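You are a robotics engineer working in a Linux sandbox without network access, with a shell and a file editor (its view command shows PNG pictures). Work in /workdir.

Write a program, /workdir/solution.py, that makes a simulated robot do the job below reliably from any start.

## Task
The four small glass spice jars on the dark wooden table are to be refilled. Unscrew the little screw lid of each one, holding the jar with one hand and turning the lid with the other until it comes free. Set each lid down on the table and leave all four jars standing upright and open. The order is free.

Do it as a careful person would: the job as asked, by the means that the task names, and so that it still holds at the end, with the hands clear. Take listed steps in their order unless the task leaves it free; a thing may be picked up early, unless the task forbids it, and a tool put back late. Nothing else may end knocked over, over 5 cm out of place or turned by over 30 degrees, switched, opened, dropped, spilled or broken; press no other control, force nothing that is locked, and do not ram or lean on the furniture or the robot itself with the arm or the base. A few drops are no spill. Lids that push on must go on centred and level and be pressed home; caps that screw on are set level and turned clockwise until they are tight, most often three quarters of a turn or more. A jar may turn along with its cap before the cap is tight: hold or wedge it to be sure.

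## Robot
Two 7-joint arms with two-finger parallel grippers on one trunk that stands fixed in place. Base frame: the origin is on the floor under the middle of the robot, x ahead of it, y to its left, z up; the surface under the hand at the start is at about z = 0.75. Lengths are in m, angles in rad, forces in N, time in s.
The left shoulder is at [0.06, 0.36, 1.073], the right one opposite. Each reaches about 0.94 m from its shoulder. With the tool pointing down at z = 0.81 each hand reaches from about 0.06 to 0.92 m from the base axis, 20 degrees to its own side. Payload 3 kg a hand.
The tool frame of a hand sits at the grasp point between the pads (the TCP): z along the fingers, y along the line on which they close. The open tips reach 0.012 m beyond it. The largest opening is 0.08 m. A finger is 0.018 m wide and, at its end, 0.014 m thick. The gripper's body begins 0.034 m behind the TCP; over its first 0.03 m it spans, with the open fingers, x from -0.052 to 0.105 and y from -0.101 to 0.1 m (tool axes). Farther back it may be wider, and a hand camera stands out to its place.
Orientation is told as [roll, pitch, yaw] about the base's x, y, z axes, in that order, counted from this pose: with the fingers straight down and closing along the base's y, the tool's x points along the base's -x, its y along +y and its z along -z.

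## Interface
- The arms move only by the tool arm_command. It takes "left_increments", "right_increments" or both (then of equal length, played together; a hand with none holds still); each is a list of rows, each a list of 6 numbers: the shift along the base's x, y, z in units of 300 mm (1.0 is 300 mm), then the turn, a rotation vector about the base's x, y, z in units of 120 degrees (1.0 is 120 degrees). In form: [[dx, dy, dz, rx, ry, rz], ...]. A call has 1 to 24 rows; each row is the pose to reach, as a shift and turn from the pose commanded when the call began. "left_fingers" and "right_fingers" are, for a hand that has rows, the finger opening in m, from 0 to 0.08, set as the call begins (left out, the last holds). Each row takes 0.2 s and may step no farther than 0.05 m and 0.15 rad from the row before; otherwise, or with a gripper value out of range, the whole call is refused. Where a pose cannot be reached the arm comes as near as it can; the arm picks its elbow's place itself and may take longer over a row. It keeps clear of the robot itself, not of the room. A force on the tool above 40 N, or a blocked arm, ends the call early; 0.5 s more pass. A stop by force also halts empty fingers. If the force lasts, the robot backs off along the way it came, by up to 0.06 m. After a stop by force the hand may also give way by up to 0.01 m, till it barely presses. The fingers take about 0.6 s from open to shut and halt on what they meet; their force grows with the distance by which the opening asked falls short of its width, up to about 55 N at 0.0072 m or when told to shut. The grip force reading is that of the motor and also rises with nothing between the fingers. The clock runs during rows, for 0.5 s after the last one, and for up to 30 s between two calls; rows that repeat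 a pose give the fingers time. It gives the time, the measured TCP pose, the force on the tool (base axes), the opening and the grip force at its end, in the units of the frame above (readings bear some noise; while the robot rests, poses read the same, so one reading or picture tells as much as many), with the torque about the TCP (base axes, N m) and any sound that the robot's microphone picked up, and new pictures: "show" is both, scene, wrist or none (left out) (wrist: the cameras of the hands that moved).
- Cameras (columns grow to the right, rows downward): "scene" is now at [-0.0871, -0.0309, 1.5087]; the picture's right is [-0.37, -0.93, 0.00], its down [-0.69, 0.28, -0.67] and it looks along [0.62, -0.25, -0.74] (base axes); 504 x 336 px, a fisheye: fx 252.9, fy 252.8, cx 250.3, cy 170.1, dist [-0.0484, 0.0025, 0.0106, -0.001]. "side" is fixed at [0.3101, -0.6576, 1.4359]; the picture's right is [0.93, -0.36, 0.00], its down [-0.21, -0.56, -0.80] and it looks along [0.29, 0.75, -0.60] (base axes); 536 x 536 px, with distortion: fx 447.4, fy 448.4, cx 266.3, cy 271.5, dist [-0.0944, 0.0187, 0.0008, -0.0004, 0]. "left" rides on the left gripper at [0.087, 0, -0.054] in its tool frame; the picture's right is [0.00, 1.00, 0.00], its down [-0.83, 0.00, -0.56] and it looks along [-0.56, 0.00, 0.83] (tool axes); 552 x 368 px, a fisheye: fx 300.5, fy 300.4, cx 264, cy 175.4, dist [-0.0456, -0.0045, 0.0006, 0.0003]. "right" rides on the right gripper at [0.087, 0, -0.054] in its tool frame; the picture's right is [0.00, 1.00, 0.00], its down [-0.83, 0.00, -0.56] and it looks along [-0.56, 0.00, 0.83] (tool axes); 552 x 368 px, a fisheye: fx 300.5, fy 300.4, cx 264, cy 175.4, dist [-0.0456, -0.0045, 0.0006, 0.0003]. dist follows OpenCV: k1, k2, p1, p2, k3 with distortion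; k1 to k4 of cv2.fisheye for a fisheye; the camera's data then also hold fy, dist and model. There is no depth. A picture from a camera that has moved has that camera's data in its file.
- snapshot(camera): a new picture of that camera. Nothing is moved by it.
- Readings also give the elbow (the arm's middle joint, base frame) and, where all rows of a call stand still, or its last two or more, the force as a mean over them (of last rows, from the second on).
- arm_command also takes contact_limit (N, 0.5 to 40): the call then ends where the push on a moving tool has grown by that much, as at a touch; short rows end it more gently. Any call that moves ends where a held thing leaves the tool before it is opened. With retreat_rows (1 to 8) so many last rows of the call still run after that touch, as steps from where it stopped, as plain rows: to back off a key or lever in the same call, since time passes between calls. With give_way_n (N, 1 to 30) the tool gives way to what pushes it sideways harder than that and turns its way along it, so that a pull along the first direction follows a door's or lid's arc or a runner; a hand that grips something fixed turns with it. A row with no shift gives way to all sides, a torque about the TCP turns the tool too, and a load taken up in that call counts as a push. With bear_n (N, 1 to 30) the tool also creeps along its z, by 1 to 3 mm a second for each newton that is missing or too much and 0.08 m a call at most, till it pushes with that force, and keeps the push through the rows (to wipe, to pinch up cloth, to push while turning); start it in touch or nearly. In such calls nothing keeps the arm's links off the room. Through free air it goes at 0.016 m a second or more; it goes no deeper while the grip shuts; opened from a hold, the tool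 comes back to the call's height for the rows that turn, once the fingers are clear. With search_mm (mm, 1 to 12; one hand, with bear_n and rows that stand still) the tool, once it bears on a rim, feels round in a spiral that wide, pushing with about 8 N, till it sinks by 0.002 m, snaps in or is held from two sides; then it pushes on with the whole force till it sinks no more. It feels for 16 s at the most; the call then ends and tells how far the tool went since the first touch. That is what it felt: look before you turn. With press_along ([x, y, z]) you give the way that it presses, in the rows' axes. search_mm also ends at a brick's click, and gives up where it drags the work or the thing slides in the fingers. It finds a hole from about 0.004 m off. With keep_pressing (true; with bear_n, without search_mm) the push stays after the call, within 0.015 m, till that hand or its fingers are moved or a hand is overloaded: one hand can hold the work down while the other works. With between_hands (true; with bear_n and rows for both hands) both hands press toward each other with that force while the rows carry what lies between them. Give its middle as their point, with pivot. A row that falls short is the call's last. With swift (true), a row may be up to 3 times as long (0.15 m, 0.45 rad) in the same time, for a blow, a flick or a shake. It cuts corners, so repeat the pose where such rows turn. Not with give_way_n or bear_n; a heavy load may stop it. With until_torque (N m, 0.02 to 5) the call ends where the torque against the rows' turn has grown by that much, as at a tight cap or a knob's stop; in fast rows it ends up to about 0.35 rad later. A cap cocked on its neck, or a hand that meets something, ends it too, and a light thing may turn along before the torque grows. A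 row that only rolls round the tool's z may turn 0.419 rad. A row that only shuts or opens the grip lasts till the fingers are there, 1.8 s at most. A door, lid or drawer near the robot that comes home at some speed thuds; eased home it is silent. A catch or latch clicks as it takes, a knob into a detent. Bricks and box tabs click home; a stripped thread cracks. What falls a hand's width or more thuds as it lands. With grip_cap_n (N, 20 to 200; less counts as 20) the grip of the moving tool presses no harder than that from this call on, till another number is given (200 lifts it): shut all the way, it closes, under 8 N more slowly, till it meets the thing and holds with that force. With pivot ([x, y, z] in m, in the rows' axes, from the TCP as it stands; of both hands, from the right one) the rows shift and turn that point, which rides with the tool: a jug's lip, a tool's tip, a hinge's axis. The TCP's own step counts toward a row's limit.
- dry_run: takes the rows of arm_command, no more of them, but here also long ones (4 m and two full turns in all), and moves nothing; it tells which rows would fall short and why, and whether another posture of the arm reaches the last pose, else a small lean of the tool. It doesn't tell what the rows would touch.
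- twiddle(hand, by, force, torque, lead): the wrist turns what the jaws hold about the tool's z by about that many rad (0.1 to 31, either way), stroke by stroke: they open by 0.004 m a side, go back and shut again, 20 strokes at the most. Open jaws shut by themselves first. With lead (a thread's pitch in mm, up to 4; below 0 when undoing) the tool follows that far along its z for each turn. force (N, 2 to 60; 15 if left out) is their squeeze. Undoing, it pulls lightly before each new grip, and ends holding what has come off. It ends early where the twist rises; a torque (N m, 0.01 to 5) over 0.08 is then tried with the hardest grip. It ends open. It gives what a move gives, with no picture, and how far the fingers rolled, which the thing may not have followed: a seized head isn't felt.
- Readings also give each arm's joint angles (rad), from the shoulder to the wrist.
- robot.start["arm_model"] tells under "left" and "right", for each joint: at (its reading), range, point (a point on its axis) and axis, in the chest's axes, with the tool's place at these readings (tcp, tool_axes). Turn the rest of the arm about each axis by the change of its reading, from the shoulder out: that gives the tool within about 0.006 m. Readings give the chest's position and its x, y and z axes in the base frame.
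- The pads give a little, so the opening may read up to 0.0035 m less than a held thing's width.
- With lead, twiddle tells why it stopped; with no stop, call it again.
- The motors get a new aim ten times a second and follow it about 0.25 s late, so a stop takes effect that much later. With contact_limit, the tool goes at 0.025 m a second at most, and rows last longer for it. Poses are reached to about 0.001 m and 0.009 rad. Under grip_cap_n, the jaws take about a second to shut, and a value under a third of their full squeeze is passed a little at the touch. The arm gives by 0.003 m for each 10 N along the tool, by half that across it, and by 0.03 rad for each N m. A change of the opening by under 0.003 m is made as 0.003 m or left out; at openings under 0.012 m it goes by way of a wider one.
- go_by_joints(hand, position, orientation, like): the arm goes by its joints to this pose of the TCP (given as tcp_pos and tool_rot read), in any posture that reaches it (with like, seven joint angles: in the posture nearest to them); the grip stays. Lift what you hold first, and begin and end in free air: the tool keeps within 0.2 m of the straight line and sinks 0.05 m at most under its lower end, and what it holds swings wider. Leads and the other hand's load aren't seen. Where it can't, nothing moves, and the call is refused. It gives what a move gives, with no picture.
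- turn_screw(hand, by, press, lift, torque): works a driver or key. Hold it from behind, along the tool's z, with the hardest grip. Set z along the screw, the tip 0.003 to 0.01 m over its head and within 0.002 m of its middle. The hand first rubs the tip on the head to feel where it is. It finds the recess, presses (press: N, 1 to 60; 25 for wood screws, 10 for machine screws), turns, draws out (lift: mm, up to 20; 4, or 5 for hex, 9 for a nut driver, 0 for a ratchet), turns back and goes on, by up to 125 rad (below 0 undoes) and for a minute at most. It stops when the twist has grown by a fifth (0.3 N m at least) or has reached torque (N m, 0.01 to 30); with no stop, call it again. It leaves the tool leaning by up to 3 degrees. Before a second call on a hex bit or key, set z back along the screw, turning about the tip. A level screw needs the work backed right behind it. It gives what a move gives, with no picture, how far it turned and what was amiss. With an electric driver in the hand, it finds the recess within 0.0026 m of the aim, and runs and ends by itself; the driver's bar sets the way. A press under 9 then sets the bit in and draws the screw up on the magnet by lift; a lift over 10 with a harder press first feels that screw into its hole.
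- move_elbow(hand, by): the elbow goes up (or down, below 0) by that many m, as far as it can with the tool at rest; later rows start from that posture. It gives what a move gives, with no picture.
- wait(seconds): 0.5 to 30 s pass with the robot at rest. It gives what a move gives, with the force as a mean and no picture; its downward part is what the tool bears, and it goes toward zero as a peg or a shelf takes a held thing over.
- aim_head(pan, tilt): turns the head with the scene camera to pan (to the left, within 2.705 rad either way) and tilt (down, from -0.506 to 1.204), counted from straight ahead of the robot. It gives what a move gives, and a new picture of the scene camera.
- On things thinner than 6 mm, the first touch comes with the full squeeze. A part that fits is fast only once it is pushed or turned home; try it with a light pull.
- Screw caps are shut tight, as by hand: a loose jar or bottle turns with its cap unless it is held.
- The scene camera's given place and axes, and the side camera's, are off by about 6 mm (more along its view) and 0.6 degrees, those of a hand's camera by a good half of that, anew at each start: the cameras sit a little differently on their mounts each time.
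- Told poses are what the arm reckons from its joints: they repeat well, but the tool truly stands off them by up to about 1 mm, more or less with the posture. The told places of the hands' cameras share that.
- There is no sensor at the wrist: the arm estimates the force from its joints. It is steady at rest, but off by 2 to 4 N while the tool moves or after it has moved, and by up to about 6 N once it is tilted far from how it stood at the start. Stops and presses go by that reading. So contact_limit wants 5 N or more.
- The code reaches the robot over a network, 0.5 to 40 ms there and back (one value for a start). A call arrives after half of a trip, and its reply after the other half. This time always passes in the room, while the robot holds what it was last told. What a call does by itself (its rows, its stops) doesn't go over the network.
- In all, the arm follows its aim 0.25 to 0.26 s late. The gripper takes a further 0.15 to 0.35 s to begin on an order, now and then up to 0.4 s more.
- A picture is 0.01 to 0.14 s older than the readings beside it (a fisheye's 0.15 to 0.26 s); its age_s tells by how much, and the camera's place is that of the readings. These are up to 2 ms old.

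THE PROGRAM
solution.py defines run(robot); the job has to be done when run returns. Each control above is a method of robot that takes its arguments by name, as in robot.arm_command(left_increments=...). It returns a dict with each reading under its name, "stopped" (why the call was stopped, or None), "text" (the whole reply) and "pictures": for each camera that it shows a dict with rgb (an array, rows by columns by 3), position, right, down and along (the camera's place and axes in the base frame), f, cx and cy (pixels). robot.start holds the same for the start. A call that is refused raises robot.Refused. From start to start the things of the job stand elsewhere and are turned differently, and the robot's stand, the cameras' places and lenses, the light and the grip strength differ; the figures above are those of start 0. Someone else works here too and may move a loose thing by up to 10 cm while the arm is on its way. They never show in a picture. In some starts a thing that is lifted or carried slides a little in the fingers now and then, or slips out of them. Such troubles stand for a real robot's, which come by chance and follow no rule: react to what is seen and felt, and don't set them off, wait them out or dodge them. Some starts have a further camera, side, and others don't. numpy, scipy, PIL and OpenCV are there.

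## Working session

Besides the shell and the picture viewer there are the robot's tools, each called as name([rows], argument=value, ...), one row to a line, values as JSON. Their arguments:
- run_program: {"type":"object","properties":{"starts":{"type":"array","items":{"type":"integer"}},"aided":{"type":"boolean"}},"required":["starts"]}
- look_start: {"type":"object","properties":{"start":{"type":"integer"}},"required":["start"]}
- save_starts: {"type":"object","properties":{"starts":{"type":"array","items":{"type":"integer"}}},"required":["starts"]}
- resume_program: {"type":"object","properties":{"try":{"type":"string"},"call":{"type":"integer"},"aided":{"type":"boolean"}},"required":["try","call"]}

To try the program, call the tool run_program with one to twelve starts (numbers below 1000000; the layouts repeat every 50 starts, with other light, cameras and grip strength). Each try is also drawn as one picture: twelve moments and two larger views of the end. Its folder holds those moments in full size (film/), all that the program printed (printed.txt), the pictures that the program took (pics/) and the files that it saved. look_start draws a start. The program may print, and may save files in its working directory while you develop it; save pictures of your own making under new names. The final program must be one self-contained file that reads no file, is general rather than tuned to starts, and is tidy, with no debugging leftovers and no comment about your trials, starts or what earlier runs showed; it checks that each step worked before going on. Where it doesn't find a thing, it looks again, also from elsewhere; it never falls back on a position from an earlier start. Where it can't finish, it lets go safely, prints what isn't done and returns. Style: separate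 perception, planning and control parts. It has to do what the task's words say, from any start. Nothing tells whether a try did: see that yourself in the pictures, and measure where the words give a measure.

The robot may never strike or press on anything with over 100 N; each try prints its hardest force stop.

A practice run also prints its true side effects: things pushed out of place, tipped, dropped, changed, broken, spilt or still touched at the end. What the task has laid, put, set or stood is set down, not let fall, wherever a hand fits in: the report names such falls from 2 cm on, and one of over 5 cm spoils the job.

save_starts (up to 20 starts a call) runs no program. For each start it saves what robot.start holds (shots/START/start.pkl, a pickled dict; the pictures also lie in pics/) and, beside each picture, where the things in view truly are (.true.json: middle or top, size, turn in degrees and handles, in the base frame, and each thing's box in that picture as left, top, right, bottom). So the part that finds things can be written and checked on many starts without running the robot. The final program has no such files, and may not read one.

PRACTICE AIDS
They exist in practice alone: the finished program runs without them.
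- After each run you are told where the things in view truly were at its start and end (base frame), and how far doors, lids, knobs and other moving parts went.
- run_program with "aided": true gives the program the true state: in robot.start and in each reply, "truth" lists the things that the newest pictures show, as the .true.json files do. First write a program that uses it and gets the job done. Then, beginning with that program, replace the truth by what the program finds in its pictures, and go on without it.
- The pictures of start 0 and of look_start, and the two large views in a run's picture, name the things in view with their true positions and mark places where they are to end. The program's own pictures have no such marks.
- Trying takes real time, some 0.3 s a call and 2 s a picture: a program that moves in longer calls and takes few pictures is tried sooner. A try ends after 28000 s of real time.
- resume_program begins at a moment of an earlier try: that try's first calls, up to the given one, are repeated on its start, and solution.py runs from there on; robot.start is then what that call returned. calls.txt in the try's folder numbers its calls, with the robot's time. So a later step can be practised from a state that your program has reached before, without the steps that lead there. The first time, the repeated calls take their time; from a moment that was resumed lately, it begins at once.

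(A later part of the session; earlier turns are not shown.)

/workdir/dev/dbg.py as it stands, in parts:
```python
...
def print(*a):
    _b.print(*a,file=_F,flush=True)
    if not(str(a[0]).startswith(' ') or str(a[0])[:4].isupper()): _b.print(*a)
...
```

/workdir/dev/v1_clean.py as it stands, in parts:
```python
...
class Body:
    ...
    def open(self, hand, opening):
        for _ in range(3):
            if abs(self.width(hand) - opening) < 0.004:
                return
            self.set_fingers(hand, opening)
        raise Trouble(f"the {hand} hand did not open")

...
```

View /workdir/dev/t.png

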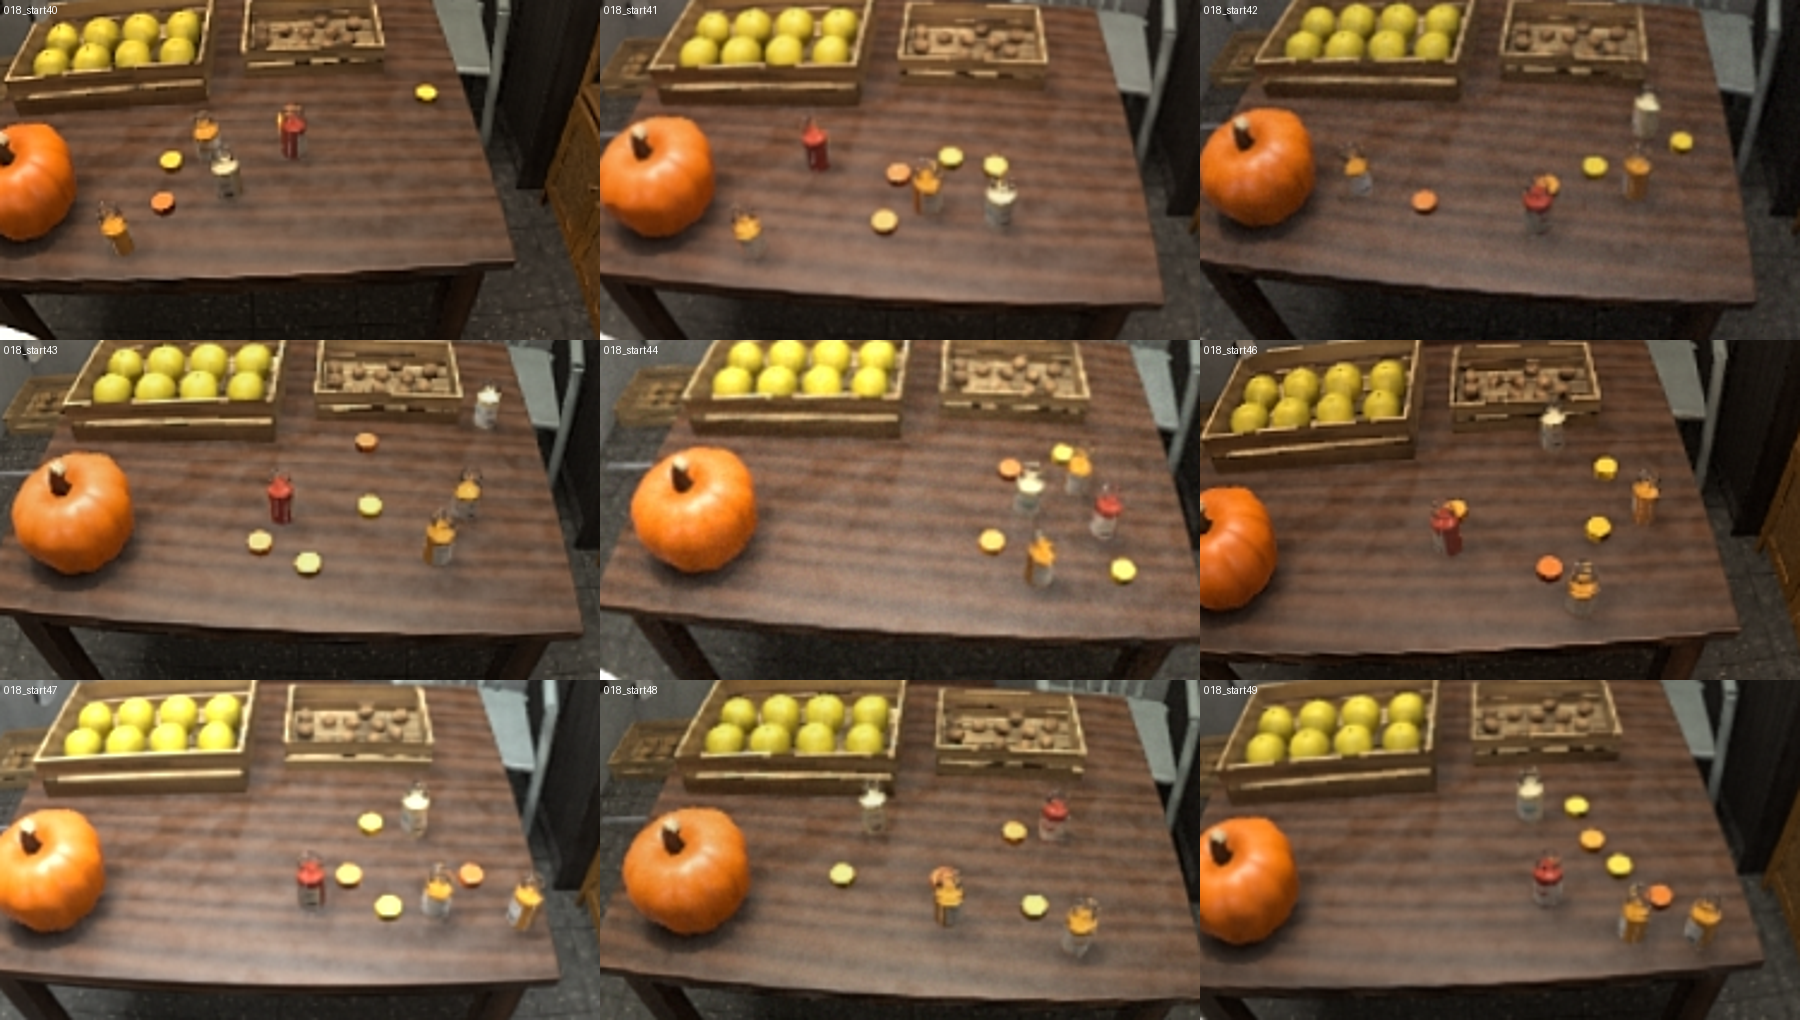

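run_program(starts=[300,301,302,303,305,307,308,309,310,313,314,315])

```text
start 300: the program ran to its end; ended at 478 s after 296 calls; force stops 0; side effects: none; picture: runs/020_start300/film.png
truly, at the start (base frame, m): spice jar middle [0.486, 0.12, 0.8], turned 124.0 degrees; spice jar middle [0.492, -0.051, 0.8], turned -77.0 degrees; spice jar middle [0.609, 0.015, 0.8], turned 79.0 degrees; spice jar middle [0.82, -0.206, 0.8], turned -10.0 degrees; lid middle [0.486, 0.12, 0.844], turned 124.0 degrees; lid middle [0.492, -0.051, 0.844], turned -77.0 degrees; lid middle [0.609, 0.015, 0.844], turned 79.0 degrees; quince middle [0.864, 0.326, 0.795], turned -169.0 degrees; quince middle [0.855, 0.422, 0.797], turned -152.0 degrees; pumpkin middle [0.502, 0.543, 0.837], turned -86.0 degrees; walnut middle [0.904, 0.113, 0.771], turned -74.0 degrees; walnut middle [0.887, 0.07, 0.772], turned -93.0 degrees; lid middle [0.82, -0.206, 0.844], turned -10.0 degrees; walnut middle [0.945, 0.161, 0.772], turned 73.0 degrees; quince middle [0.957, 0.332, 0.797], turned -17.0 degrees
truly, at the end (base frame, m): spice jar middle [0.486, 0.12, 0.8], turned 125.0 degrees; spice jar middle [0.492, -0.052, 0.8], turned -75.0 degrees; spice jar middle [0.609, 0.016, 0.8], turned 80.0 degrees; spice jar middle [0.827, -0.208, 0.8], turned -11.0 degrees
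All four jars stand open, and their lids lie on the table.

start 301: the program ran to its end; ended at 483 s after 298 calls; force stops 0; side effects: none; picture: runs/020_start301/film.png
truly, at the start (base frame, m): spice jar middle [0.464, -0.068, 0.8], turned -87.0 degrees; spice jar middle [0.422, -0.22, 0.8], turned -148.0 degrees; spice jar middle [0.621, -0.096, 0.8], turned 1.0 degrees; spice jar middle [0.735, -0.074, 0.8], turned -169.0 degrees; lid middle [0.422, -0.22, 0.844], turned -148.0 degrees; lid middle [0.621, -0.096, 0.844], turned 1.0 degrees; lid middle [0.735, -0.074, 0.844], turned -169.0 degrees; lid middle [0.464, -0.068, 0.844], turned -87.0 degrees; walnut middle [0.864, 0.101, 0.772], turned -91.0 degrees; walnut middle [0.88, 0.145, 0.771], turned -72.0 degrees; walnut middle [0.872, 0.019, 0.771], turned -174.0 degrees; walnut middle [0.906, 0.103, 0.771], turned -164.0 degrees; walnut middle [0.906, 0.053, 0.771], turned 35.0 degrees; quince middle [0.832, 0.357, 0.795], turned -167.0 degrees; walnut middle [0.889, -0.026, 0.771], turned 36.0 degrees; walnut middle [0.919, 0.194, 0.772], turned 75.0 degrees
truly, at the end (base frame, m): spice jar middle [0.464, -0.067, 0.8], turned -85.0 degrees; spice jar middle [0.421, -0.219, 0.8], turned -146.0 degrees; spice jar middle [0.624, -0.092, 0.8], turned 55.0 degrees; spice jar middle [0.738, -0.074, 0.8], turned -169.0 degrees
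All four jars stand open, and their lids lie on the table.

start 302: the program ran to its end; ended at 403 s after 251 calls; force stops 0; side effects: none; picture: runs/020_start302/film.png
truly, at the start (base frame, m): spice jar middle [0.518, 0.038, 0.8], turned -114.0 degrees; spice jar middle [0.498, -0.246, 0.8], turned 20.0 degrees; spice jar middle [0.438, -0.039, 0.8], turned 49.0 degrees; spice jar middle [0.587, -0.277, 0.8], turned 99.0 degrees; lid middle [0.498, -0.246, 0.844], turned 20.0 degrees; lid middle [0.587, -0.277, 0.844], turned 99.0 degrees; lid middle [0.518, 0.038, 0.844], turned -114.0 degrees; lid middle [0.438, -0.039, 0.844], turned 49.0 degrees; walnut middle [0.816, 0.021, 0.772], turned -91.0 degrees; quince middle [0.783, 0.276, 0.795], turned -166.0 degrees; walnut middle [0.832, 0.065, 0.771], turned -72.0 degrees
truly, at the end (base frame, m): spice jar middle [0.517, 0.038, 0.8], turned -105.0 degrees; spice jar middle [0.497, -0.247, 0.8], turned 20.0 degrees; spice jar middle [0.438, -0.039, 0.8], turned 48.0 degrees; spice jar middle [0.587, -0.278, 0.8], turned 98.0 degrees; pumpkin middle [0.413, 0.479, 0.837], turned -83.0 degrees
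All four jars stand open, and their lids lie on the table.

start 303: the program ran to its end; ended at 443 s after 265 calls; force stops 0; side effects: none; picture: runs/020_start303/film.png
truly, at the start (base frame, m): spice jar middle [0.421, -0.109, 0.8], turned 96.0 degrees; spice jar middle [0.468, -0.2, 0.8], turned -143.0 degrees; spice jar middle [0.714, 0.171, 0.8], turned -130.0 degrees; spice jar middle [0.617, -0.266, 0.8], turned 39.0 degrees; lid middle [0.714, 0.171, 0.844], turned -130.0 degrees; lid middle [0.468, -0.2, 0.844], turned -143.0 degrees; lid middle [0.617, -0.266, 0.844], turned 39.0 degrees; lid middle [0.421, -0.109, 0.844], turned 96.0 degrees; quince middle [0.878, 0.153, 0.795], turned -178.0 degrees; pumpkin middle [0.558, 0.428, 0.837], turned -96.0 degrees; quince middle [0.886, 0.249, 0.797], turned -162.0 degrees; quince middle [0.895, 0.343, 0.797], turned -60.0 degrees; quince crate middle [0.937, 0.291, 0.8], turned -96.0 degrees; quince middle [0.97, 0.143, 0.797], turned -27.0 degrees; quince middle [0.978, 0.24, 0.799], turned 41.0 degrees; walnut middle [0.881, -0.064, 0.771], turned -84.0 degrees
truly, at the end (base frame, m): spice jar middle [0.417, -0.107, 0.8], turned 95.0 degrees; spice jar middle [0.468, -0.2, 0.8], turned -143.0 degrees; spice jar middle [0.714, 0.17, 0.8], turned -131.0 degrees; spice jar middle [0.617, -0.266, 0.8], turned 39.0 degrees
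Looking again, because the right hand did not arrive: stopped in row 5 (right hand): the force on the tool changed by as much as was asked; the commanded pose now lies on the row's line, as far along as the tool got.
All four jars stand open, and their lids lie on the table.

start 305: the program ran to its end; ended at 408 s after 249 calls; force stops 0; side effects: none; picture: runs/020_start305/film.png
truly, at the start (base frame, m): spice jar middle [0.621, -0.098, 0.8], turned -136.0 degrees; spice jar middle [0.591, 0.065, 0.8], turned -32.0 degrees; spice jar middle [0.433, 0.156, 0.8], turned 169.0 degrees; spice jar middle [0.426, -0.143, 0.8], turned 123.0 degrees; lid middle [0.621, -0.098, 0.844], turned -136.0 degrees; lid middle [0.591, 0.065, 0.844], turned -32.0 degrees; lid middle [0.433, 0.156, 0.844], turned 169.0 degrees; quince middle [0.832, 0.299, 0.797], turned -157.0 degrees; quince middle [0.833, 0.203, 0.795], turned -173.0 degrees; pumpkin middle [0.489, 0.447, 0.837], turned -90.0 degrees; lid middle [0.426, -0.143, 0.844], turned 123.0 degrees; walnut middle [0.847, -0.184, 0.771], turned 29.0 degrees; walnut middle [0.835, -0.137, 0.771], turned 180.0 degrees; quince middle [0.833, 0.393, 0.797], turned -55.0 degrees; walnut middle [0.891, -0.153, 0.771], turned -171.0 degrees; quince crate middle [0.879, 0.346, 0.8], turned -90.0 degrees
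truly, at the end (base frame, m): spice jar middle [0.621, -0.099, 0.8], turned -136.0 degrees; spice jar middle [0.59, 0.064, 0.8], turned -25.0 degrees; spice jar middle [0.432, 0.156, 0.8], turned 168.0 degrees; spice jar middle [0.426, -0.144, 0.8], turned 123.0 degrees; pumpkin middle [0.489, 0.447, 0.837], turned -90.0 degrees
All four jars stand open, and their lids lie on the table.

start 307: the program ran to its end; ended at 405 s after 251 calls; force stops 0; side effects: none; picture: runs/020_start307/film.png
truly, at the start (base frame, m): spice jar middle [0.494, -0.224, 0.8], turned 105.0 degrees; spice jar middle [0.36, -0.099, 0.8], turned -22.0 degrees; spice jar middle [0.523, 0.164, 0.8], turned -139.0 degrees; spice jar middle [0.673, -0.088, 0.8], turned 169.0 degrees; lid middle [0.523, 0.164, 0.844], turned -139.0 degrees; lid middle [0.494, -0.224, 0.844], turned 105.0 degrees; lid middle [0.673, -0.088, 0.844], turned 169.0 degrees; quince middle [0.825, 0.292, 0.795], turned -172.0 degrees; lid middle [0.36, -0.099, 0.844], turned -22.0 degrees; pumpkin middle [0.476, 0.528, 0.837], turned -89.0 degrees; quince middle [0.822, 0.388, 0.797], turned -155.0 degrees; walnut middle [0.854, 0.077, 0.771], turned -77.0 degrees; walnut middle [0.835, 0.035, 0.772], turned -96.0 degrees; walnut middle [0.897, 0.122, 0.772], turned 70.0 degrees; quince middle [0.918, 0.293, 0.797], turned -20.0 degrees; walnut middle [0.876, 0.033, 0.771], turned -169.0 degrees
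truly, at the end (base frame, m): spice jar middle [0.494, -0.224, 0.8], turned 104.0 degrees; spice jar middle [0.347, -0.097, 0.8], turned -12.0 degrees; spice jar middle [0.523, 0.163, 0.8], turned -140.0 degrees; spice jar middle [0.674, -0.089, 0.8], turned 169.0 degrees
All four jars stand open, and their lids lie on the table.

start 308: the program ran to its end; ended at 611 s after 375 calls; force stops 0; side effects: none; picture: runs/020_start308/film.png
truly, at the start (base frame, m): spice jar middle [0.544, 0.004, 0.8], turned -22.0 degrees; spice jar middle [0.637, -0.02, 0.8], turned -163.0 degrees; spice jar middle [0.758, 0.091, 0.8], turned 141.0 degrees; spice jar middle [0.644, -0.153, 0.8], turned 129.0 degrees; lid middle [0.644, -0.153, 0.844], turned 129.0 degrees; lid middle [0.544, 0.004, 0.844], turned -22.0 degrees; lid middle [0.637, -0.02, 0.844], turned -163.0 degrees; lid middle [0.758, 0.091, 0.844], turned 141.0 degrees; pumpkin middle [0.482, 0.555, 0.837], turned -86.0 degrees; quince middle [0.842, 0.336, 0.795], turned -169.0 degrees
truly, at the end (base frame, m): spice jar middle [0.544, 0.003, 0.8], turned -15.0 degrees; spice jar middle [0.632, -0.02, 0.8], turned -158.0 degrees; spice jar middle [0.76, 0.091, 0.8], turned 142.0 degrees; spice jar middle [0.643, -0.154, 0.8], turned 128.0 degrees
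All four jars stand open, and their lids lie on the table.

start 309: the program ran to its end; ended at 499 s after 307 calls; force stops 0; side effects: none; picture: runs/020_start309/film.png
truly, at the start (base frame, m): spice jar middle [0.579, 0.113, 0.8], turned -135.0 degrees; spice jar middle [0.619, 0.012, 0.8], turned 175.0 degrees; spice jar middle [0.49, 0.108, 0.8], turned 85.0 degrees; spice jar middle [0.716, -0.21, 0.8], turned 64.0 degrees; lid middle [0.716, -0.21, 0.844], turned 64.0 degrees; lid middle [0.579, 0.113, 0.844], turned -135.0 degrees; lid middle [0.49, 0.108, 0.844], turned 85.0 degrees; lid middle [0.619, 0.012, 0.844], turned 175.0 degrees; pumpkin middle [0.511, 0.469, 0.837], turned -86.0 degrees; quince middle [0.872, 0.252, 0.795], turned -169.0 degrees; quince middle [0.864, 0.348, 0.797], turned -152.0 degrees; quince middle [0.858, 0.442, 0.797], turned -50.0 degrees
truly, at the end (base frame, m): spice jar middle [0.58, 0.112, 0.8], turned -126.0 degrees; spice jar middle [0.619, 0.012, 0.8], turned 175.0 degrees; spice jar middle [0.489, 0.108, 0.8], turned 85.0 degrees; spice jar middle [0.687, -0.21, 0.8], turned 65.0 degrees
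All four jars stand open, and their lids lie on the table.

start 310: the program ran to its end; ended at 510 s after 304 calls; force stops 1, the hardest at 40 N; side effects: none; picture: runs/020_start310/film.png
truly, at the start (base frame, m): spice jar middle [0.564, 0.078, 0.8], turned 178.0 degrees; spice jar middle [0.644, -0.067, 0.8], turned -171.0 degrees; spice jar middle [0.502, -0.087, 0.8], turned 39.0 degrees; spice jar middle [0.732, 0.031, 0.8], turned 110.0 degrees; lid middle [0.564, 0.078, 0.844], turned 178.0 degrees; lid middle [0.644, -0.067, 0.844], turned -171.0 degrees; lid middle [0.502, -0.087, 0.844], turned 39.0 degrees; lid middle [0.732, 0.031, 0.844], turned 110.0 degrees; pumpkin middle [0.455, 0.496, 0.837], turned -85.0 degrees; quince middle [0.82, 0.286, 0.795], turned -167.0 degrees; quince middle [0.81, 0.382, 0.797], turned -151.0 degrees; walnut middle [0.871, -0.097, 0.771], turned 35.0 degrees; walnut middle [0.848, 0.031, 0.772], turned -92.0 degrees; walnut middle [0.864, 0.074, 0.771], turned -73.0 degrees; walnut middle [0.855, -0.052, 0.771], turned -175.0 degrees
truly, at the end (base frame, m): spice jar middle [0.563, 0.078, 0.8], turned -176.0 degrees; spice jar middle [0.647, -0.068, 0.8], turned -168.0 degrees; spice jar middle [0.502, -0.087, 0.8], turned 40.0 degrees; spice jar middle [0.731, 0.032, 0.8], turned 111.0 degrees; pumpkin middle [0.455, 0.496, 0.837], turned -85.0 degrees
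All four jars stand open, and their lids lie on the table.

start 313: the program ran to its end; ended at 483 s after 289 calls; force stops 1, the hardest at 40 N; side effects: none; picture: runs/020_start313/film.png
truly, at the start (base frame, m): spice jar middle [0.337, -0.149, 0.8], turned 95.0 degrees; spice jar middle [0.513, 0.001, 0.8], turned -8.0 degrees; spice jar middle [0.721, 0.046, 0.8], turned -59.0 degrees; spice jar middle [0.557, -0.261, 0.8], turned 62.0 degrees; lid middle [0.513, 0.001, 0.844], turned -8.0 degrees; lid middle [0.557, -0.261, 0.844], turned 62.0 degrees; lid middle [0.721, 0.046, 0.844], turned -59.0 degrees; lid middle [0.337, -0.149, 0.844], turned 95.0 degrees; pumpkin middle [0.476, 0.446, 0.837], turned -91.0 degrees; quince middle [0.817, 0.198, 0.795], turned -174.0 degrees; walnut middle [0.817, -0.059, 0.772], turned -98.0 degrees; walnut middle [0.838, -0.018, 0.771], turned -79.0 degrees
truly, at the end (base frame, m): spice jar middle [0.338, -0.152, 0.8], turned 105.0 degrees; spice jar middle [0.513, 0.001, 0.8], turned -7.0 degrees; spice jar middle [0.724, 0.045, 0.8], turned -59.0 degrees; spice jar middle [0.56, -0.264, 0.8], turned 61.0 degrees; pumpkin middle [0.476, 0.446, 0.837], turned -91.0 degrees
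All four jars stand open, and their lids lie on the table.

start 314: the program ran to its end; ended at 641 s after 398 calls; force stops 0; side effects: none; picture: runs/020_start314/film.png
truly, at the start (base frame, m): spice jar middle [0.614, 0.186, 0.8], turned 15.0 degrees; spice jar middle [0.593, -0.113, 0.8], turned 141.0 degrees; spice jar middle [0.62, 0.106, 0.8], turned 144.0 degrees; spice jar middle [0.57, -0.226, 0.8], turned 120.0 degrees; lid middle [0.57, -0.226, 0.844], turned 120.0 degrees; lid middle [0.614, 0.186, 0.844], turned 15.0 degrees; lid middle [0.62, 0.106, 0.844], turned 144.0 degrees; pumpkin middle [0.511, 0.35, 0.837], turned -91.0 degrees; lid middle [0.593, -0.113, 0.844], turned 141.0 degrees; quince middle [0.852, 0.197, 0.797], turned -157.0 degrees; quince middle [0.854, 0.291, 0.797], turned -55.0 degrees; quince middle [0.852, 0.101, 0.795], turned -174.0 degrees; walnut middle [0.861, -0.286, 0.771], turned 28.0 degrees
truly, at the end (base frame, m): spice jar middle [0.615, 0.187, 0.8], turned 17.0 degrees; spice jar middle [0.596, -0.112, 0.8], turned 141.0 degrees; spice jar middle [0.623, 0.107, 0.8], turned 143.0 degrees; spice jar middle [0.57, -0.227, 0.8], turned 120.0 degrees; pumpkin middle [0.511, 0.35, 0.837], turned -91.0 degrees
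All four jars stand open, and their lids lie on the table.

start 315: the program ran to its end; ended at 569 s after 354 calls; force stops 0; side effects: none; picture: runs/020_start315/film.png
truly, at the start (base frame, m): spice jar middle [0.533, 0.283, 0.8], turned -98.0 degrees; spice jar middle [0.545, 0.21, 0.8], turned 95.0 degrees; spice jar middle [0.545, 0.098, 0.8], turned 93.0 degrees; spice jar middle [0.646, 0.252, 0.8], turned -136.0 degrees; pumpkin middle [0.473, 0.541, 0.837], turned -87.0 degrees; lid middle [0.533, 0.283, 0.844], turned -98.0 degrees; lid middle [0.545, 0.098, 0.844], turned 93.0 degrees; lid middle [0.545, 0.21, 0.844], turned 95.0 degrees; lid middle [0.646, 0.252, 0.844], turned -136.0 degrees; walnut middle [0.853, -0.021, 0.771], turned -177.0 degrees; walnut middle [0.849, 0.061, 0.772], turned -94.0 degrees; walnut middle [0.868, -0.067, 0.771], turned 33.0 degrees; walnut middle [0.888, 0.011, 0.771], turned 32.0 degrees; walnut middle [0.867, 0.104, 0.771], turned -75.0 degrees; walnut middle [0.891, 0.061, 0.771], turned -167.0 degrees; walnut middle [0.909, -0.034, 0.771], turned -167.0 degrees
truly, at the end (base frame, m): spice jar middle [0.502, 0.283, 0.8], turned -97.0 degrees; spice jar middle [0.546, 0.21, 0.8], turned 94.0 degrees; spice jar middle [0.546, 0.097, 0.8], turned 93.0 degrees; spice jar middle [0.648, 0.251, 0.8], turned -135.0 degrees
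All four jars stand open, and their lids lie on the table.
```

```bash
cd /workdir/runs; grep -n "OPEN_JAR\|TRANSFER\|SURVEY" 020_start301/trace.txt | cut -c1-200; awk '/OPEN_JAR \[0.62/{f=1} f{print} /SURVEY/{if(f)exit}' 020_start301/trace.txt | grep -v LID_LIFTS | cut -c1-150
```

```text
4:SURVEY t=6 P[[0.46, 0.57, 0.11]] S[0.623, -0.093]3:1.81 S[0.465, -0.065]3:1.38 S[0.742, -0.069]2:1.13 S[0.424, -0.218]3:1.11
12:SURVEY t=24 P[[0.46, 0.57, 0.11]] S[0.62, -0.095]3:1.88 S[0.463, -0.068]3:1.42 S[0.736, -0.073]2:1.17 S[0.422, -0.221]3:1.39
20:SURVEY t=39 P[[0.46, 0.57, 0.11]] S[0.621, -0.095]3:1.86 S[0.464, -0.068]3:1.41 S[0.736, -0.073]2:1.19 S[0.423, -0.221]3:1.29
21:TRANSFER right shut jar lift 0.007 [0.736, -0.073] -> [0.6, 0.08] z-axis [0.0, 0.0, -1.0]
38:SURVEY t=75 P[[0.46, 0.57, 0.11]] S[0.62, -0.095]3:1.81 S[0.463, -0.068]3:1.33 S[0.599, 0.081]3:1.57 S[0.422, -0.221]3:1.33
39:OPEN_JAR [0.422, -0.221] holder right 140.0
93:SURVEY t=165 P[[0.46, 0.57, 0.11]] S[0.621, -0.095]3:1.83 S[0.464, -0.068]3:1.32 S[0.599, 0.081]3:1.64 O[0.421, -0.221]3:1.41 L[0.5, 0.041]3:1.39
94:OPEN_JAR [0.621, -0.095] holder right 80.0
153:SURVEY t=265 P[[0.46, 0.57, 0.11]] O[0.625, -0.093]3:1.21 S[0.464, -0.068]3:1.25 S[0.599, 0.081]3:1.54 O[0.421, -0.221]3:1.35 L[0.5, 0.041]3:1.33 L[0.721, 0.04]3:1.52
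154:OPEN_JAR [0.464, -0.068] holder left -70.0
208:SURVEY t=357 P[[0.46, 0.57, 0.11]] O[0.626, -0.092]3:1.23 O[0.462, -0.07]3:1.00 S[0.599, 0.081]3:1.63 O[0.421, -0.221]3:1.37 L[0.5, 0.041]3:1.39 L[0.722, 0.04]3:1.62 L[0.517, -0.139]2:0.78
209:OPEN_JAR [0.599, 0.081] holder left -80.0
261:SURVEY t=450 P[[0.46, 0.57, 0.11]] O[0.624, -0.093]3:0.93 O[0.462, -0.069]3:1.00 O[0.6, 0.081]3:0.92 O[0.421, -0.221]3:1.30 L[0.5, 0.04]3:1.45 L[0.722, 0.039]3:1.55 L[0.519, -0.14]3:0.89 L[0.696, 
262:TRANSFER right open jar lift 0.007 [0.6, 0.081] -> [0.736, -0.073] z-axis [0.0, 0.0, -1.0]
278:SURVEY t=483 P[[0.46, 0.57, 0.11]] O[0.625, -0.092]3:0.99 O[0.462, -0.07]3:0.98 O[0.739, -0.072]2:0.81 O[0.421, -0.221]3:1.38 L[0.5, 0.041]3:1.51 L[0.722, 0.04]3:1.51 L[0.518, -0.139]2:0.73 L[0.69
OPEN_JAR [0.621, -0.095] holder right 80.0
    t=169.7 open_jar go_ r p=[0.6152, -0.1299, 0.9996] F=[0.7, 1.3, -0.7] Tz=0.27 w=0.0704 oF=[-0.5, 1.6, 0.2] ow=0.0557  
    t=170.8 hold_jar arm r p=[0.6149, -0.1298, 0.9277] F=[0.5, 0.0, -2.7] Tz=0.26 w=0.0704 oF=[-0.7, 1.5, -0.2] ow=0.0557  
SIGHT right shut jar [0.6215, -0.0945] d=[0.5, 0.9] q=0.74
    t=176.9 hold_jar arm r p=[0.6152, -0.1287, 0.813] F=[0.4, 1.0, -0.9] Tz=0.37 w=0.0704 oF=[-0.7, 1.5, -0.1] ow=0.0557  
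SIGHT right shut jar [0.6213, -0.0941] d=[-0.1, 0.3] q=0.87
    t=179.8 hold_jar arm r p=[0.621, -0.0963, 0.813] F=[0.0, -0.1, -0.4] Tz=0.04 w=0.0704 oF=[-0.7, 1.5, -0.2] ow=0.0557  
    t=181.8 hold_jar arm r p=[0.6209, -0.0963, 0.813] F=[0.0, -0.1, -0.4] Tz=0.04 w=0.0414 oF=[-0.6, 1.6, -0.2] ow=0.0557  
SIGHT right shut jar [0.6216, -0.0947] d=[0.3, -0.6] q=0.75
    t=185.7 open_jar go_ l p=[0.6279, -0.0567, 1.0001] F=[-0.6, -0.4, -1.4] Tz=0.11 w=0.0557 oF=[-0.6, 0.5, -0.3] ow=0.0414  
    t=187.4 unscrew arm l p=[0.6243, -0.0807, 0.8998] F=[0.4, 0.0, 0.2] Tz=0.1 w=0.0557 oF=[-0.6, 0.3, -0.6] ow=0.0414  
    t=190.0 unscrew arm l p=[0.6216, -0.095, 0.8502] F=[-0.8, 0.1, 0.5] Tz=0.16 w=0.0557 oF=[-0.5, 0.3, -0.5] ow=0.0414  
    t=191.6 unscrew arm l p=[0.6218, -0.0952, 0.8503] F=[-0.7, -0.2, 0.5] Tz=0.16 w=0.0382 oF=[-1.1, 1.0, -0.4] ow=0.0414  
    t=192.7 lid_lifts arm l p=[0.622, -0.0947, 0.8523] F=[0.1, 0.0, -6.5] Tz=0.17 w=0.0382 oF=[-2.6, 0.3, 4.1] ow=0.0414  
    t=193.4 lid_lifts arm l p=[0.622, -0.0953, 0.8503] F=[-0.3, 0.2, -0.5] Tz=0.17 w=0.0382 oF=[-0.9, 0.2, -0.3] ow=0.0414  
    t=196.1 unscrew arm l p=[0.6214, -0.0946, 0.851] F=[-3.4, -1.0, -0.5] Tz=0.0 w=0.0382 oF=[4.1, 2.5, -1.1] ow=0.0414  
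    t=197.2 lid_lifts arm l p=[0.6214, -0.0942, 0.8532] F=[-1.3, -0.5, -6.7] Tz=-0.02 w=0.0382 oF=[2.1, 2.3, 4.7] ow=0.0414  
    t=197.9 lid_lifts arm l p=[0.6213, -0.0951, 0.8518] F=[-1.8, -0.8, -2.7] Tz=0.14 w=0.0382 oF=[3.4, 1.5, 0.5] ow=0.0414  
    t=199.0 unscrew arm l p=[0.6215, -0.0952, 0.8521] F=[1.1, -0.4, 0.3] Tz=0.04 w=0.0561 oF=[1.2, 1.1, -1.5] ow=0.0414  
    t=201.7 unscrew arm l p=[0.622, -0.0945, 0.8504] F=[-0.2, -0.4, 0.8] Tz=0.08 w=0.0561 oF=[-0.1, 1.0, -1.5] ow=0.0414  
    t=203.3 unscrew arm l p=[0.6222, -0.0949, 0.8503] F=[0.6, -0.3, 0.6] Tz=0.1 w=0.0382 oF=[-0.7, 2.0, -1.4] ow=0.0414  
    t=206.1 unscrew arm l p=[0.6211, -0.0947, 0.851] F=[-3.5, -0.4, 1.2] Tz=0.01 w=0.0382 oF=[4.1, 1.8, -3.3] ow=0.0414  
    t=207.2 lid_lifts arm l p=[0.6213, -0.0941, 0.8535] F=[-2.0, -0.5, -5.7] Tz=-0.02 w=0.0382 oF=[2.5, 0.7, 3.5] ow=0.0414  
    t=207.8 lid_lifts arm l p=[0.6213, -0.0948, 0.8518] F=[-3.4, -0.1, -1.0] Tz=0.05 w=0.0382 oF=[3.2, -0.3, 0.4] ow=0.0414  
    t=209.4 unscrew arm l p=[0.6215, -0.095, 0.8523] F=[0.4, -1.3, 1.1] Tz=0.16 w=0.0561 oF=[0.5, -0.8, -1.7] ow=0.0414  
    t=212.1 unscrew arm l p=[0.6222, -0.0941, 0.8501] F=[-0.8, 0.6, -0.7] Tz=0.23 w=0.0561 oF=[0.0, -0.4, -2.5] ow=0.0414  
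    t=213.7 unscrew arm l p=[0.6219, -0.0945, 0.8499] F=[-0.1, 0.1, -1.3] Tz=0.14 w=0.0389 oF=[-0.7, 0.9, -1.8] ow=0.0414  
    t=216.4 unscrew arm l p=[0.6211, -0.0946, 0.8507] F=[-2.8, -1.2, 0.6] Tz=-0.06 w=0.0389 oF=[5.0, 1.0, -1.7] ow=0.0414  
    t=217.5 lid_lifts arm l p=[0.6212, -0.0947, 0.8534] F=[-1.2, -0.9, -7.1] Tz=-0.04 w=0.0389 oF=[2.7, 0.3, 5.0] ow=0.0414  
    t=218.2 lid_lifts arm l p=[0.6211, -0.0949, 0.8515] F=[-2.2, -0.3, -2.6] Tz=0.04 w=0.0389 oF=[3.2, -0.4, 0.4] ow=0.0414  
    t=219.7 unscrew arm l p=[0.6214, -0.0953, 0.852] F=[0.7, -0.8, 0.0] Tz=0.07 w=0.0559 oF=[0.6, 0.6, -0.8] ow=0.0414  
    t=222.4 unscrew arm l p=[0.6212, -0.0948, 0.8497] F=[0.5, 0.7, -0.6] Tz=0.06 w=0.0559 oF=[0.6, 0.7, -1.6] ow=0.0414  
    t=223.8 unscrew arm l p=[0.6217, -0.0949, 0.8502] F=[1.4, 0.6, -0.3] Tz=0.05 w=0.0389 oF=[0.5, 1.0, -0.9] ow=0.0414  
    t=226.5 unscrew arm l p=[0.6211, -0.0947, 0.8524] F=[-2.4, -0.2, 0.7] Tz=0.06 w=0.0389 oF=[3.3, -0.3, -1.7] ow=0.0414  
    t=227.6 lid_lifts arm l p=[0.6211, -0.0946, 0.8558] F=[-0.9, 0.5, 0.5] Tz=0.02 w=0.0389 oF=[1.3, -0.6, -2.1] ow=0.0414  
    t=228.3 lid_lifts arm l p=[0.621, -0.0951, 0.8516] F=[-0.3, -0.1, 0.7] Tz=0.1 w=0.0386 oF=[0.8, 1.3, -1.5] ow=0.0414  
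    t=229.2 unscrew arm l p=[0.6214, -0.0951, 0.8518] F=[0.1, -0.3, 0.7] Tz=0.14 w=0.0556 oF=[1.0, 1.5, -0.4] ow=0.0414  
    t=231.9 unscrew arm l p=[0.6212, -0.095, 0.85] F=[-0.2, 0.7, -0.5] Tz=-0.03 w=0.0556 oF=[0.3, 1.0, -0.1] ow=0.0414  
    t=233.5 unscrew arm l p=[0.6213, -0.095, 0.8498] F=[0.0, 0.9, -0.4] Tz=-0.01 w=0.0391 oF=[0.6, 1.1, -0.8] ow=0.0413  
    t=236.2 unscrew arm l p=[0.6218, -0.0932, 0.8503] F=[-0.6, 1.4, -1.0] Tz=-0.27 w=0.0386 oF=[0.9, -2.2, -0.5] ow=0.0421  
    t=237.3 lid_lifts arm l p=[0.6219, -0.094, 0.8564] F=[-0.7, 2.2, -0.4] Tz=-0.06 w=0.0386 oF=[0.1, -1.4, -0.7] ow=0.042  
    t=238.7 lay_lid_down arm l p=[0.6217, -0.0945, 0.8857] F=[-0.7, -1.4, 0.1] Tz=0.05 w=0.0386 oF=[0.0, 1.4, -2.5] ow=0.0419  
    t=241.0 lay_lid_down arm l p=[0.7195, 0.0396, 0.8864] F=[0.7, -0.9, 0.1] Tz=0.11 w=0.0386 oF=[0.0, 0.9, -2.1] ow=0.0419  
    t=245.7 lay_lid_down arm l p=[0.7196, 0.0399, 0.78] F=[0.5, -0.4, 0.1] Tz=0.08 w=0.0386 oF=[0.1, 0.5, -1.4] ow=0.0419  
    t=248.5 lay_lid_down arm l p=[0.7201, 0.04, 0.7647] F=[0.5, -0.6, 0.2] Tz=-0.05 w=0.0386 oF=[-0.2, 0.6, -1.9] ow=0.0419 stopped in row 11 (left ha
    t=250.0 open_jar arm l p=[0.7201, 0.04, 0.7647] F=[0.6, -0.7, 0.1] Tz=-0.06 w=0.0447 oF=[-0.2, 0.7, -1.6] ow=0.0419  
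    t=250.9 open_jar arm l p=[0.7201, 0.04, 0.7647] F=[0.7, -0.6, 0.1] Tz=-0.07 w=0.0557 oF=[-0.2, 0.6, -1.7] ow=0.0419  
    t=253.8 open_jar arm l p=[0.7198, 0.0406, 0.9997] F=[0.5, -0.3, 0.4] Tz=-0.02 w=0.0557 oF=[0.3, 0.8, -1.3] ow=0.0419  
    t=256.4 rest go_ l p=[0.3998, 0.3297, 1.2302] F=[-0.5, 0.9, -1.5] Tz=0.05 w=0.0557 oF=[1.5, 0.0, -1.9] ow=0.0419  
    t=257.5 open_jar arm r p=[0.6211, -0.0961, 0.8126] F=[1.5, 0.1, -2.2] Tz=0.24 w=0.0479 oF=[-0.4, 0.9, -1.6] ow=0.0557  
    t=258.6 open_jar arm r p=[0.621, -0.0961, 0.8126] F=[1.3, 0.1, -2.1] Tz=0.25 w=0.0699 oF=[-0.3, 0.8, -1.6] ow=0.0557  
    t=261.1 open_jar arm r p=[0.6211, -0.0963, 0.9995] F=[0.1, 0.2, -1.9] Tz=0.11 w=0.0699 oF=[-0.1, 0.9, -1.2] ow=0.0557  
    t=264.3 rest go_ r p=[0.4001, -0.3296, 1.2306] F=[0.5, -2.2, -0.1] Tz=0.03 w=0.0699 oF=[-0.3, 1.7, -0.2] ow=0.0557  
SURVEY t=265 P[[0.46, 0.57, 0.11]] O[0.625, -0.093]3:1.21 S[0.464, -0.068]3:1.25 S[0.599, 0.081]3:1.54 O[0.421, -0.221]3:1.35 L[0.5, 0.041]3:1.33 L[0.
```

```bash
cd /workdir/runs; grep -B12 -A10 "Looking again" 020_start303/trace.txt | cut -c1-170; echo; awk '/OPEN_JAR \[0.3[56]/{f=1} f{print} /SURVEY/{if(f)exit}' 020_start307/trace.txt | grep -v "LID_LIFTS\|lid_lifts\|unscrew" | cut -c1-170; grep -h "40 N" 020_start31[03]/trace.txt | cut -c1-150
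```

```text
    t=39.0 rest go_ r p=[0.3993, -0.3308, 1.2305] F=[-1.4, 0.8, -0.9] Tz=-0.16 w=0.0801 oF=[0.6, -1.2, -0.3] ow=0.0801  
SURVEY t=40 P[[0.55, 0.44, 0.11]] S[0.618, -0.268]3:1.35 S[0.422, -0.109]3:1.19 S[0.468, -0.2]3:1.23 S[0.716, 0.17]2:0.78
OPEN_JAR [0.716, 0.17] holder right 60.0
    t=43.2 open_jar arm r p=[0.3997, -0.3304, 1.2302] F=[-1.7, 0.6, -0.5] Tz=-0.16 w=0.07 oF=[0.7, -1.1, -0.5] ow=0.0801  
    t=47.0 open_jar go_ r p=[0.6985, 0.1401, 0.9995] F=[-3.1, 0.7, 0.0] Tz=-0.34 w=0.07 oF=[0.7, -0.5, 0.0] ow=0.0801  
    t=48.1 hold_jar arm r p=[0.6983, 0.1398, 0.9278] F=[-3.1, 1.4, -0.9] Tz=-0.45 w=0.07 oF=[0.1, -0.6, -0.1] ow=0.0801  
SIGHT right shut jar [0.7148, 0.1709] d=[-1.0, 1.0] q=0.85
    t=54.3 hold_jar arm r p=[0.6973, 0.1405, 0.8128] F=[-3.1, -0.2, 0.1] Tz=-0.3 w=0.07 oF=[0.6, -0.6, -0.4] ow=0.0801  
SIGHT right shut jar [0.7171, 0.174] d=[2.3, 3.1] q=0.91
    t=57.6 hold_jar arm r p=[0.7145, 0.1696, 0.8121] F=[-2.8, 1.0, -0.9] Tz=-0.24 w=0.07 oF=[0.8, -1.0, -0.8] ow=0.0801 stopped in row 5 (right hand): the force on the to
    t=60.1 open_jar arm r p=[0.7138, 0.17, 1.0005] F=[-3.1, 0.5, -2.8] Tz=-0.5 w=0.07 oF=[0.5, -1.3, 0.1] ow=0.0801  
    t=63.9 rest go_ r p=[0.3994, -0.3302, 1.23] F=[-0.6, 0.3, -0.7] Tz=-0.17 w=0.07 oF=[1.2, 0.0, 0.0] ow=0.0801  
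Looking again, because the right hand did not arrive: stopped in row 5 (right hand): the force on the tool changed by as much as was asked; the commanded pose now lies on
SURVEY t=65 P[[0.55, 0.44, 0.11]] S[0.618, -0.268]3:1.34 S[0.421, -0.109]3:1.21 S[0.468, -0.2]3:1.20 S[0.716, 0.17]2:0.79
OPEN_JAR [0.716, 0.17] holder right 0.0
    t=71.0 open_jar go_ r p=[0.6805, 0.1703, 1.0003] F=[-2.8, 0.0, -2.2] Tz=-0.05 w=0.07 oF=[0.8, -1.0, -1.3] ow=0.0801  
    t=72.1 hold_jar arm r p=[0.6811, 0.1695, 0.9285] F=[-3.6, -0.7, -2.5] Tz=-0.04 w=0.07 oF=[0.7, -1.4, -1.6] ow=0.0801  
SIGHT right shut jar [0.7151, 0.1712] d=[-1.0, 1.5] q=0.93
    t=78.3 hold_jar arm r p=[0.6801, 0.1715, 0.8131] F=[-2.8, -0.1, -2.4] Tz=0.08 w=0.07 oF=[0.9, -1.5, -1.7] ow=0.0801  
SIGHT right shut jar [0.7203, 0.1703] d=[5.2, -0.9] q=0.89
    t=81.4 hold_jar arm r p=[0.7186, 0.1695, 0.8131] F=[-3.8, 1.3, -3.0] Tz=-0.3 w=0.07 oF=[0.3, -1.4, -2.0] ow=0.0801  
    t=83.0 hold_jar arm r p=[0.7186, 0.1701, 0.8132] F=[-3.3, 0.8, -2.4] Tz=-0.13 w=0.0417 oF=[0.5, -1.2, -1.9] ow=0.0801  
SIGHT right shut jar [0.7158, 0.1688] d=[-4.5, -1.6] q=0.80

OPEN_JAR [0.361, -0.1] holder left -80.0
    t=40.4 open_jar arm l p=[0.4, 0.3299, 1.2299] F=[-0.1, -0.5, 0.1] Tz=0.29 w=0.0699 oF=[1.5, -2.2, 1.4] ow=0.08  
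    t=44.4 open_jar go_ l p=[0.3544, -0.065, 1.0002] F=[2.1, -1.2, -2.3] Tz=0.09 w=0.0699 oF=[-0.1, -2.4, 1.3] ow=0.08  
    t=45.5 hold_jar arm l p=[0.3539, -0.0658, 0.9279] F=[1.3, -2.2, -0.4] Tz=0.13 w=0.0699 oF=[-0.4, -2.0, 0.6] ow=0.08  
SIGHT left shut jar [0.3602, -0.1012] d=[-0.4, -1.6] q=0.84
    t=51.6 hold_jar arm l p=[0.3541, -0.0664, 0.8127] F=[0.6, -0.9, 0.0] Tz=0.22 w=0.0699 oF=[-0.8, -2.5, 0.2] ow=0.08  
SIGHT left shut jar [0.3602, -0.1002] d=[-0.0, 1.0] q=0.88
    t=54.5 hold_jar arm l p=[0.3599, -0.0981, 0.8132] F=[0.6, 0.2, -0.8] Tz=0.23 w=0.0699 oF=[-0.7, -2.3, 0.7] ow=0.08  
    t=56.1 hold_jar arm l p=[0.3598, -0.0984, 0.8133] F=[1.1, -0.2, -0.9] Tz=0.18 w=0.0423 oF=[-0.8, -2.3, 0.7] ow=0.08  
SIGHT left shut jar [0.3596, -0.1009] d=[-0.6, -0.7] q=0.83
    t=58.3 open_jar arm r p=[0.4002, -0.3303, 1.2303] F=[-0.8, -2.4, 0.6] Tz=0.13 w=0.056 oF=[1.0, -0.2, -0.9] ow=0.0423  
    t=60.1 open_jar go_ r p=[0.3675, -0.1392, 1.0004] F=[1.2, -0.6, 2.7] Tz=0.28 w=0.056 oF=[1.1, -0.1, -0.9] ow=0.0423  
    t=103.0 lay_lid_down arm r p=[0.3599, -0.1007, 0.8857] F=[0.7, -0.9, 0.1] Tz=-0.03 w=0.039 oF=[0.7, -1.0, -2.5] ow=0.0423  
    t=105.5 lay_lid_down arm r p=[0.5396, -0.1608, 0.8859] F=[0.2, 1.0, 0.5] Tz=0.3 w=0.039 oF=[0.2, -0.6, -1.4] ow=0.0423  
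    t=110.2 lay_lid_down arm r p=[0.5402, -0.1602, 0.7798] F=[1.0, 1.0, 1.2] Tz=0.37 w=0.039 oF=[0.4, -0.8, -1.2] ow=0.0423  
    t=112.9 lay_lid_down arm r p=[0.5397, -0.1601, 0.7644] F=[2.0, 0.6, 1.2] Tz=0.37 w=0.039 oF=[0.5, -0.8, -1.7] ow=0.0423 stopped in row 11 (right hand): the force on t
    t=113.8 open_jar arm r p=[0.5397, -0.1601, 0.7644] F=[2.1, 0.7, 0.7] Tz=0.38 w=0.045 oF=[0.6, -0.8, -1.9] ow=0.0423  
    t=114.9 open_jar arm r p=[0.5397, -0.1601, 0.7644] F=[2.1, 0.7, 0.7] Tz=0.38 w=0.056 oF=[0.6, -0.9, -1.9] ow=0.0423  
    t=117.8 open_jar arm r p=[0.5398, -0.1603, 0.9998] F=[2.6, -1.8, 1.0] Tz=0.24 w=0.056 oF=[0.9, -1.2, -2.3] ow=0.0423  
    t=122.0 rest go_ r p=[0.3995, -0.3304, 1.2304] F=[1.5, -0.8, 1.0] Tz=0.05 w=0.056 oF=[0.5, 0.0, -1.2] ow=0.0423  
    t=123.1 open_jar arm l p=[0.3594, -0.0982, 0.8137] F=[0.4, -0.6, -1.4] Tz=0.17 w=0.0484 oF=[1.5, -0.8, 1.0] ow=0.056  
    t=124.2 open_jar arm l p=[0.3594, -0.0982, 0.8137] F=[0.6, -1.1, -2.3] Tz=0.18 w=0.0703 oF=[1.5, -0.9, 0.9] ow=0.056  
    t=126.7 open_jar arm l p=[0.3598, -0.0981, 0.9999] F=[0.6, -1.5, -0.9] Tz=0.12 w=0.0703 oF=[1.9, -1.4, 1.4] ow=0.056  
    t=130.7 rest go_ l p=[0.4002, 0.33, 1.2301] F=[1.6, -0.4, -0.6] Tz=0.09 w=0.0703 oF=[1.6, -0.5, 1.3] ow=0.056  
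SURVEY t=132 P[[0.49, 0.53, 0.12]] O[0.345, -0.096]3:1.63 S[0.522, 0.163]3:1.85 S[0.674, -0.088]3:1.88 S[0.494, -0.225]3:1.01 L[0.541, -0.16]3:1.59
    t=344.4 lay_lid_down arm l p=[0.4404, 0.1808, 0.7649] F=[-0.2, 0.7, 0.5] Tz=0.17 w=0.0387 oF=[-0.6, -0.2, -2.1] ow=0.0423 stopped in row 10 (left 
    t=435.1 lay_lid_down arm l p=[0.4594, 0.06, 0.7643] F=[-0.2, 0.1, 1.6] Tz=0.03 w=0.0389 oF=[-1.1, -0.1, -1.7] ow=0.0423 stopped in row 10 (left ha
```

```bash
cd /workdir/runs; cat > ../dev/pulls.py <<'EOF'
import glob,re,sys,numpy as np
R=[];S=[]
for f in sorted(sum([glob.glob(f'/workdir/runs/{p}_*/trace.txt') for p in sys.argv[1:]],[])):
    L=open(f).read().split('\n'); prev=None; pend=None; sight=None; inopen=False
    for l in L:
        m=re.match(r'\s+t=([\d.]+) (\S+) \S+ (\w) p=(\[.*?\]) F=(\[.*?\]) .*oF=(\[.*?\])',l)
        if m:
            cur=(m[2],eval(m[4])[2],(eval(m[6])[2]-eval(m[5])[2])/2,m[1])
            if cur[0]=='lid_lifts' and prev[0]!='lid_lifts': pend=(1000*(cur[1]-prev[1]),cur[2]-prev[2],f.split('/')[-2],cur[3])
            prev=cur
        if l.startswith('LID_LIFTS'): R.append((l.split()[1]=='True',)+pend)
        if l.startswith('OPEN_JAR'): inopen=True; sight=np.array(eval(re.search(r'\[.*?\]',l)[0]))
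        if l.startswith('SURVEY') and inopen:
            inopen=False
            P=np.array([eval(x) for x in re.findall(r'[OS](\[.*?\])',l)])
            S.append((1000*np.linalg.norm(P-sight,axis=1).min(),f.split('/')[-2],sight))
T=[r for r in R if r[0]];F=[r for r in R if not r[0]]
print(len(T),len(F))
print('true rise',np.percentile([r[1] for r in T],[0,5,50,95,100]).round(1),'tension',np.percentile([r[2] for r in T],[0,5,50,95,100]).round(1))
print('false rise',np.percentile([r[1] for r in F],[0,5,50,95,100]).round(1),'tension',np.percentile([r[2] for r in F],[0,1,5,50,95,100]).round(1))
for r in sorted(F,key=lambda r:r[2])[:14]: print('F %.1f %.1f'%r[1:3],*r[3:])
for r in sorted(T,key=lambda r:-r[2])[:6]: print('T %.1f %.1f'%r[1:3],*r[3:])
print(len(S)); 
for s in sorted(S,key=lambda s:-s[0])[:8]: print('%.1f'%s[0],s[1],s[2])
EOF
python3 ../dev/pulls.py 012 014 016 019 020
```

```text
157 622
true rise [3.5 4.  4.8 5.5 6.1] tension [-1.  -0.4  0.4  1.5  2. ]
false rise [0.2 1.3 2.1 2.9 3.4] tension [-0.1  3.3  4.3  6.7  8.6 11.5]
F 3.4 -0.1 020_start301 227.6
F 3.3 1.5 020_start310 429.6
F 1.6 2.6 020_start303 194.8
F 2.2 2.9 014_start112 102.2
F 1.9 3.0 020_start305 73.0
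F 0.2 3.0 019_start45 148.5
F 1.9 3.2 020_start303 111.9
F 1.2 3.5 020_start308 287.3
F 1.8 3.5 020_start302 82.1
F 2.2 3.5 020_start303 121.9
F 2.1 3.6 014_start134 235.4
F 1.4 3.8 014_start108 251.7
F 2.1 3.8 014_start118 327.1
F 1.3 3.8 016_start231 418.3
T 5.4 2.0 014_start115 205.4
T 4.8 2.0 020_start314 293.2
T 5.0 1.9 016_start219 233.9
T 5.0 1.7 020_start308 486.3
T 4.6 1.6 016_start211 344.1
T 4.9 1.6 016_start231 249.7
161
16.5 020_start307 [ 0.361 -0.1  ]
11.3 016_start117 [0.386 0.207]
5.4 012_start101 [0.601 0.079]
5.1 014_start102 [ 0.587 -0.279]
5.0 020_start308 [0.478 0.16 ]
5.0 012_start122 [0.508 0.005]
5.0 016_start226 [ 0.556 -0.056]
4.5 020_start301 [ 0.621 -0.095]
```

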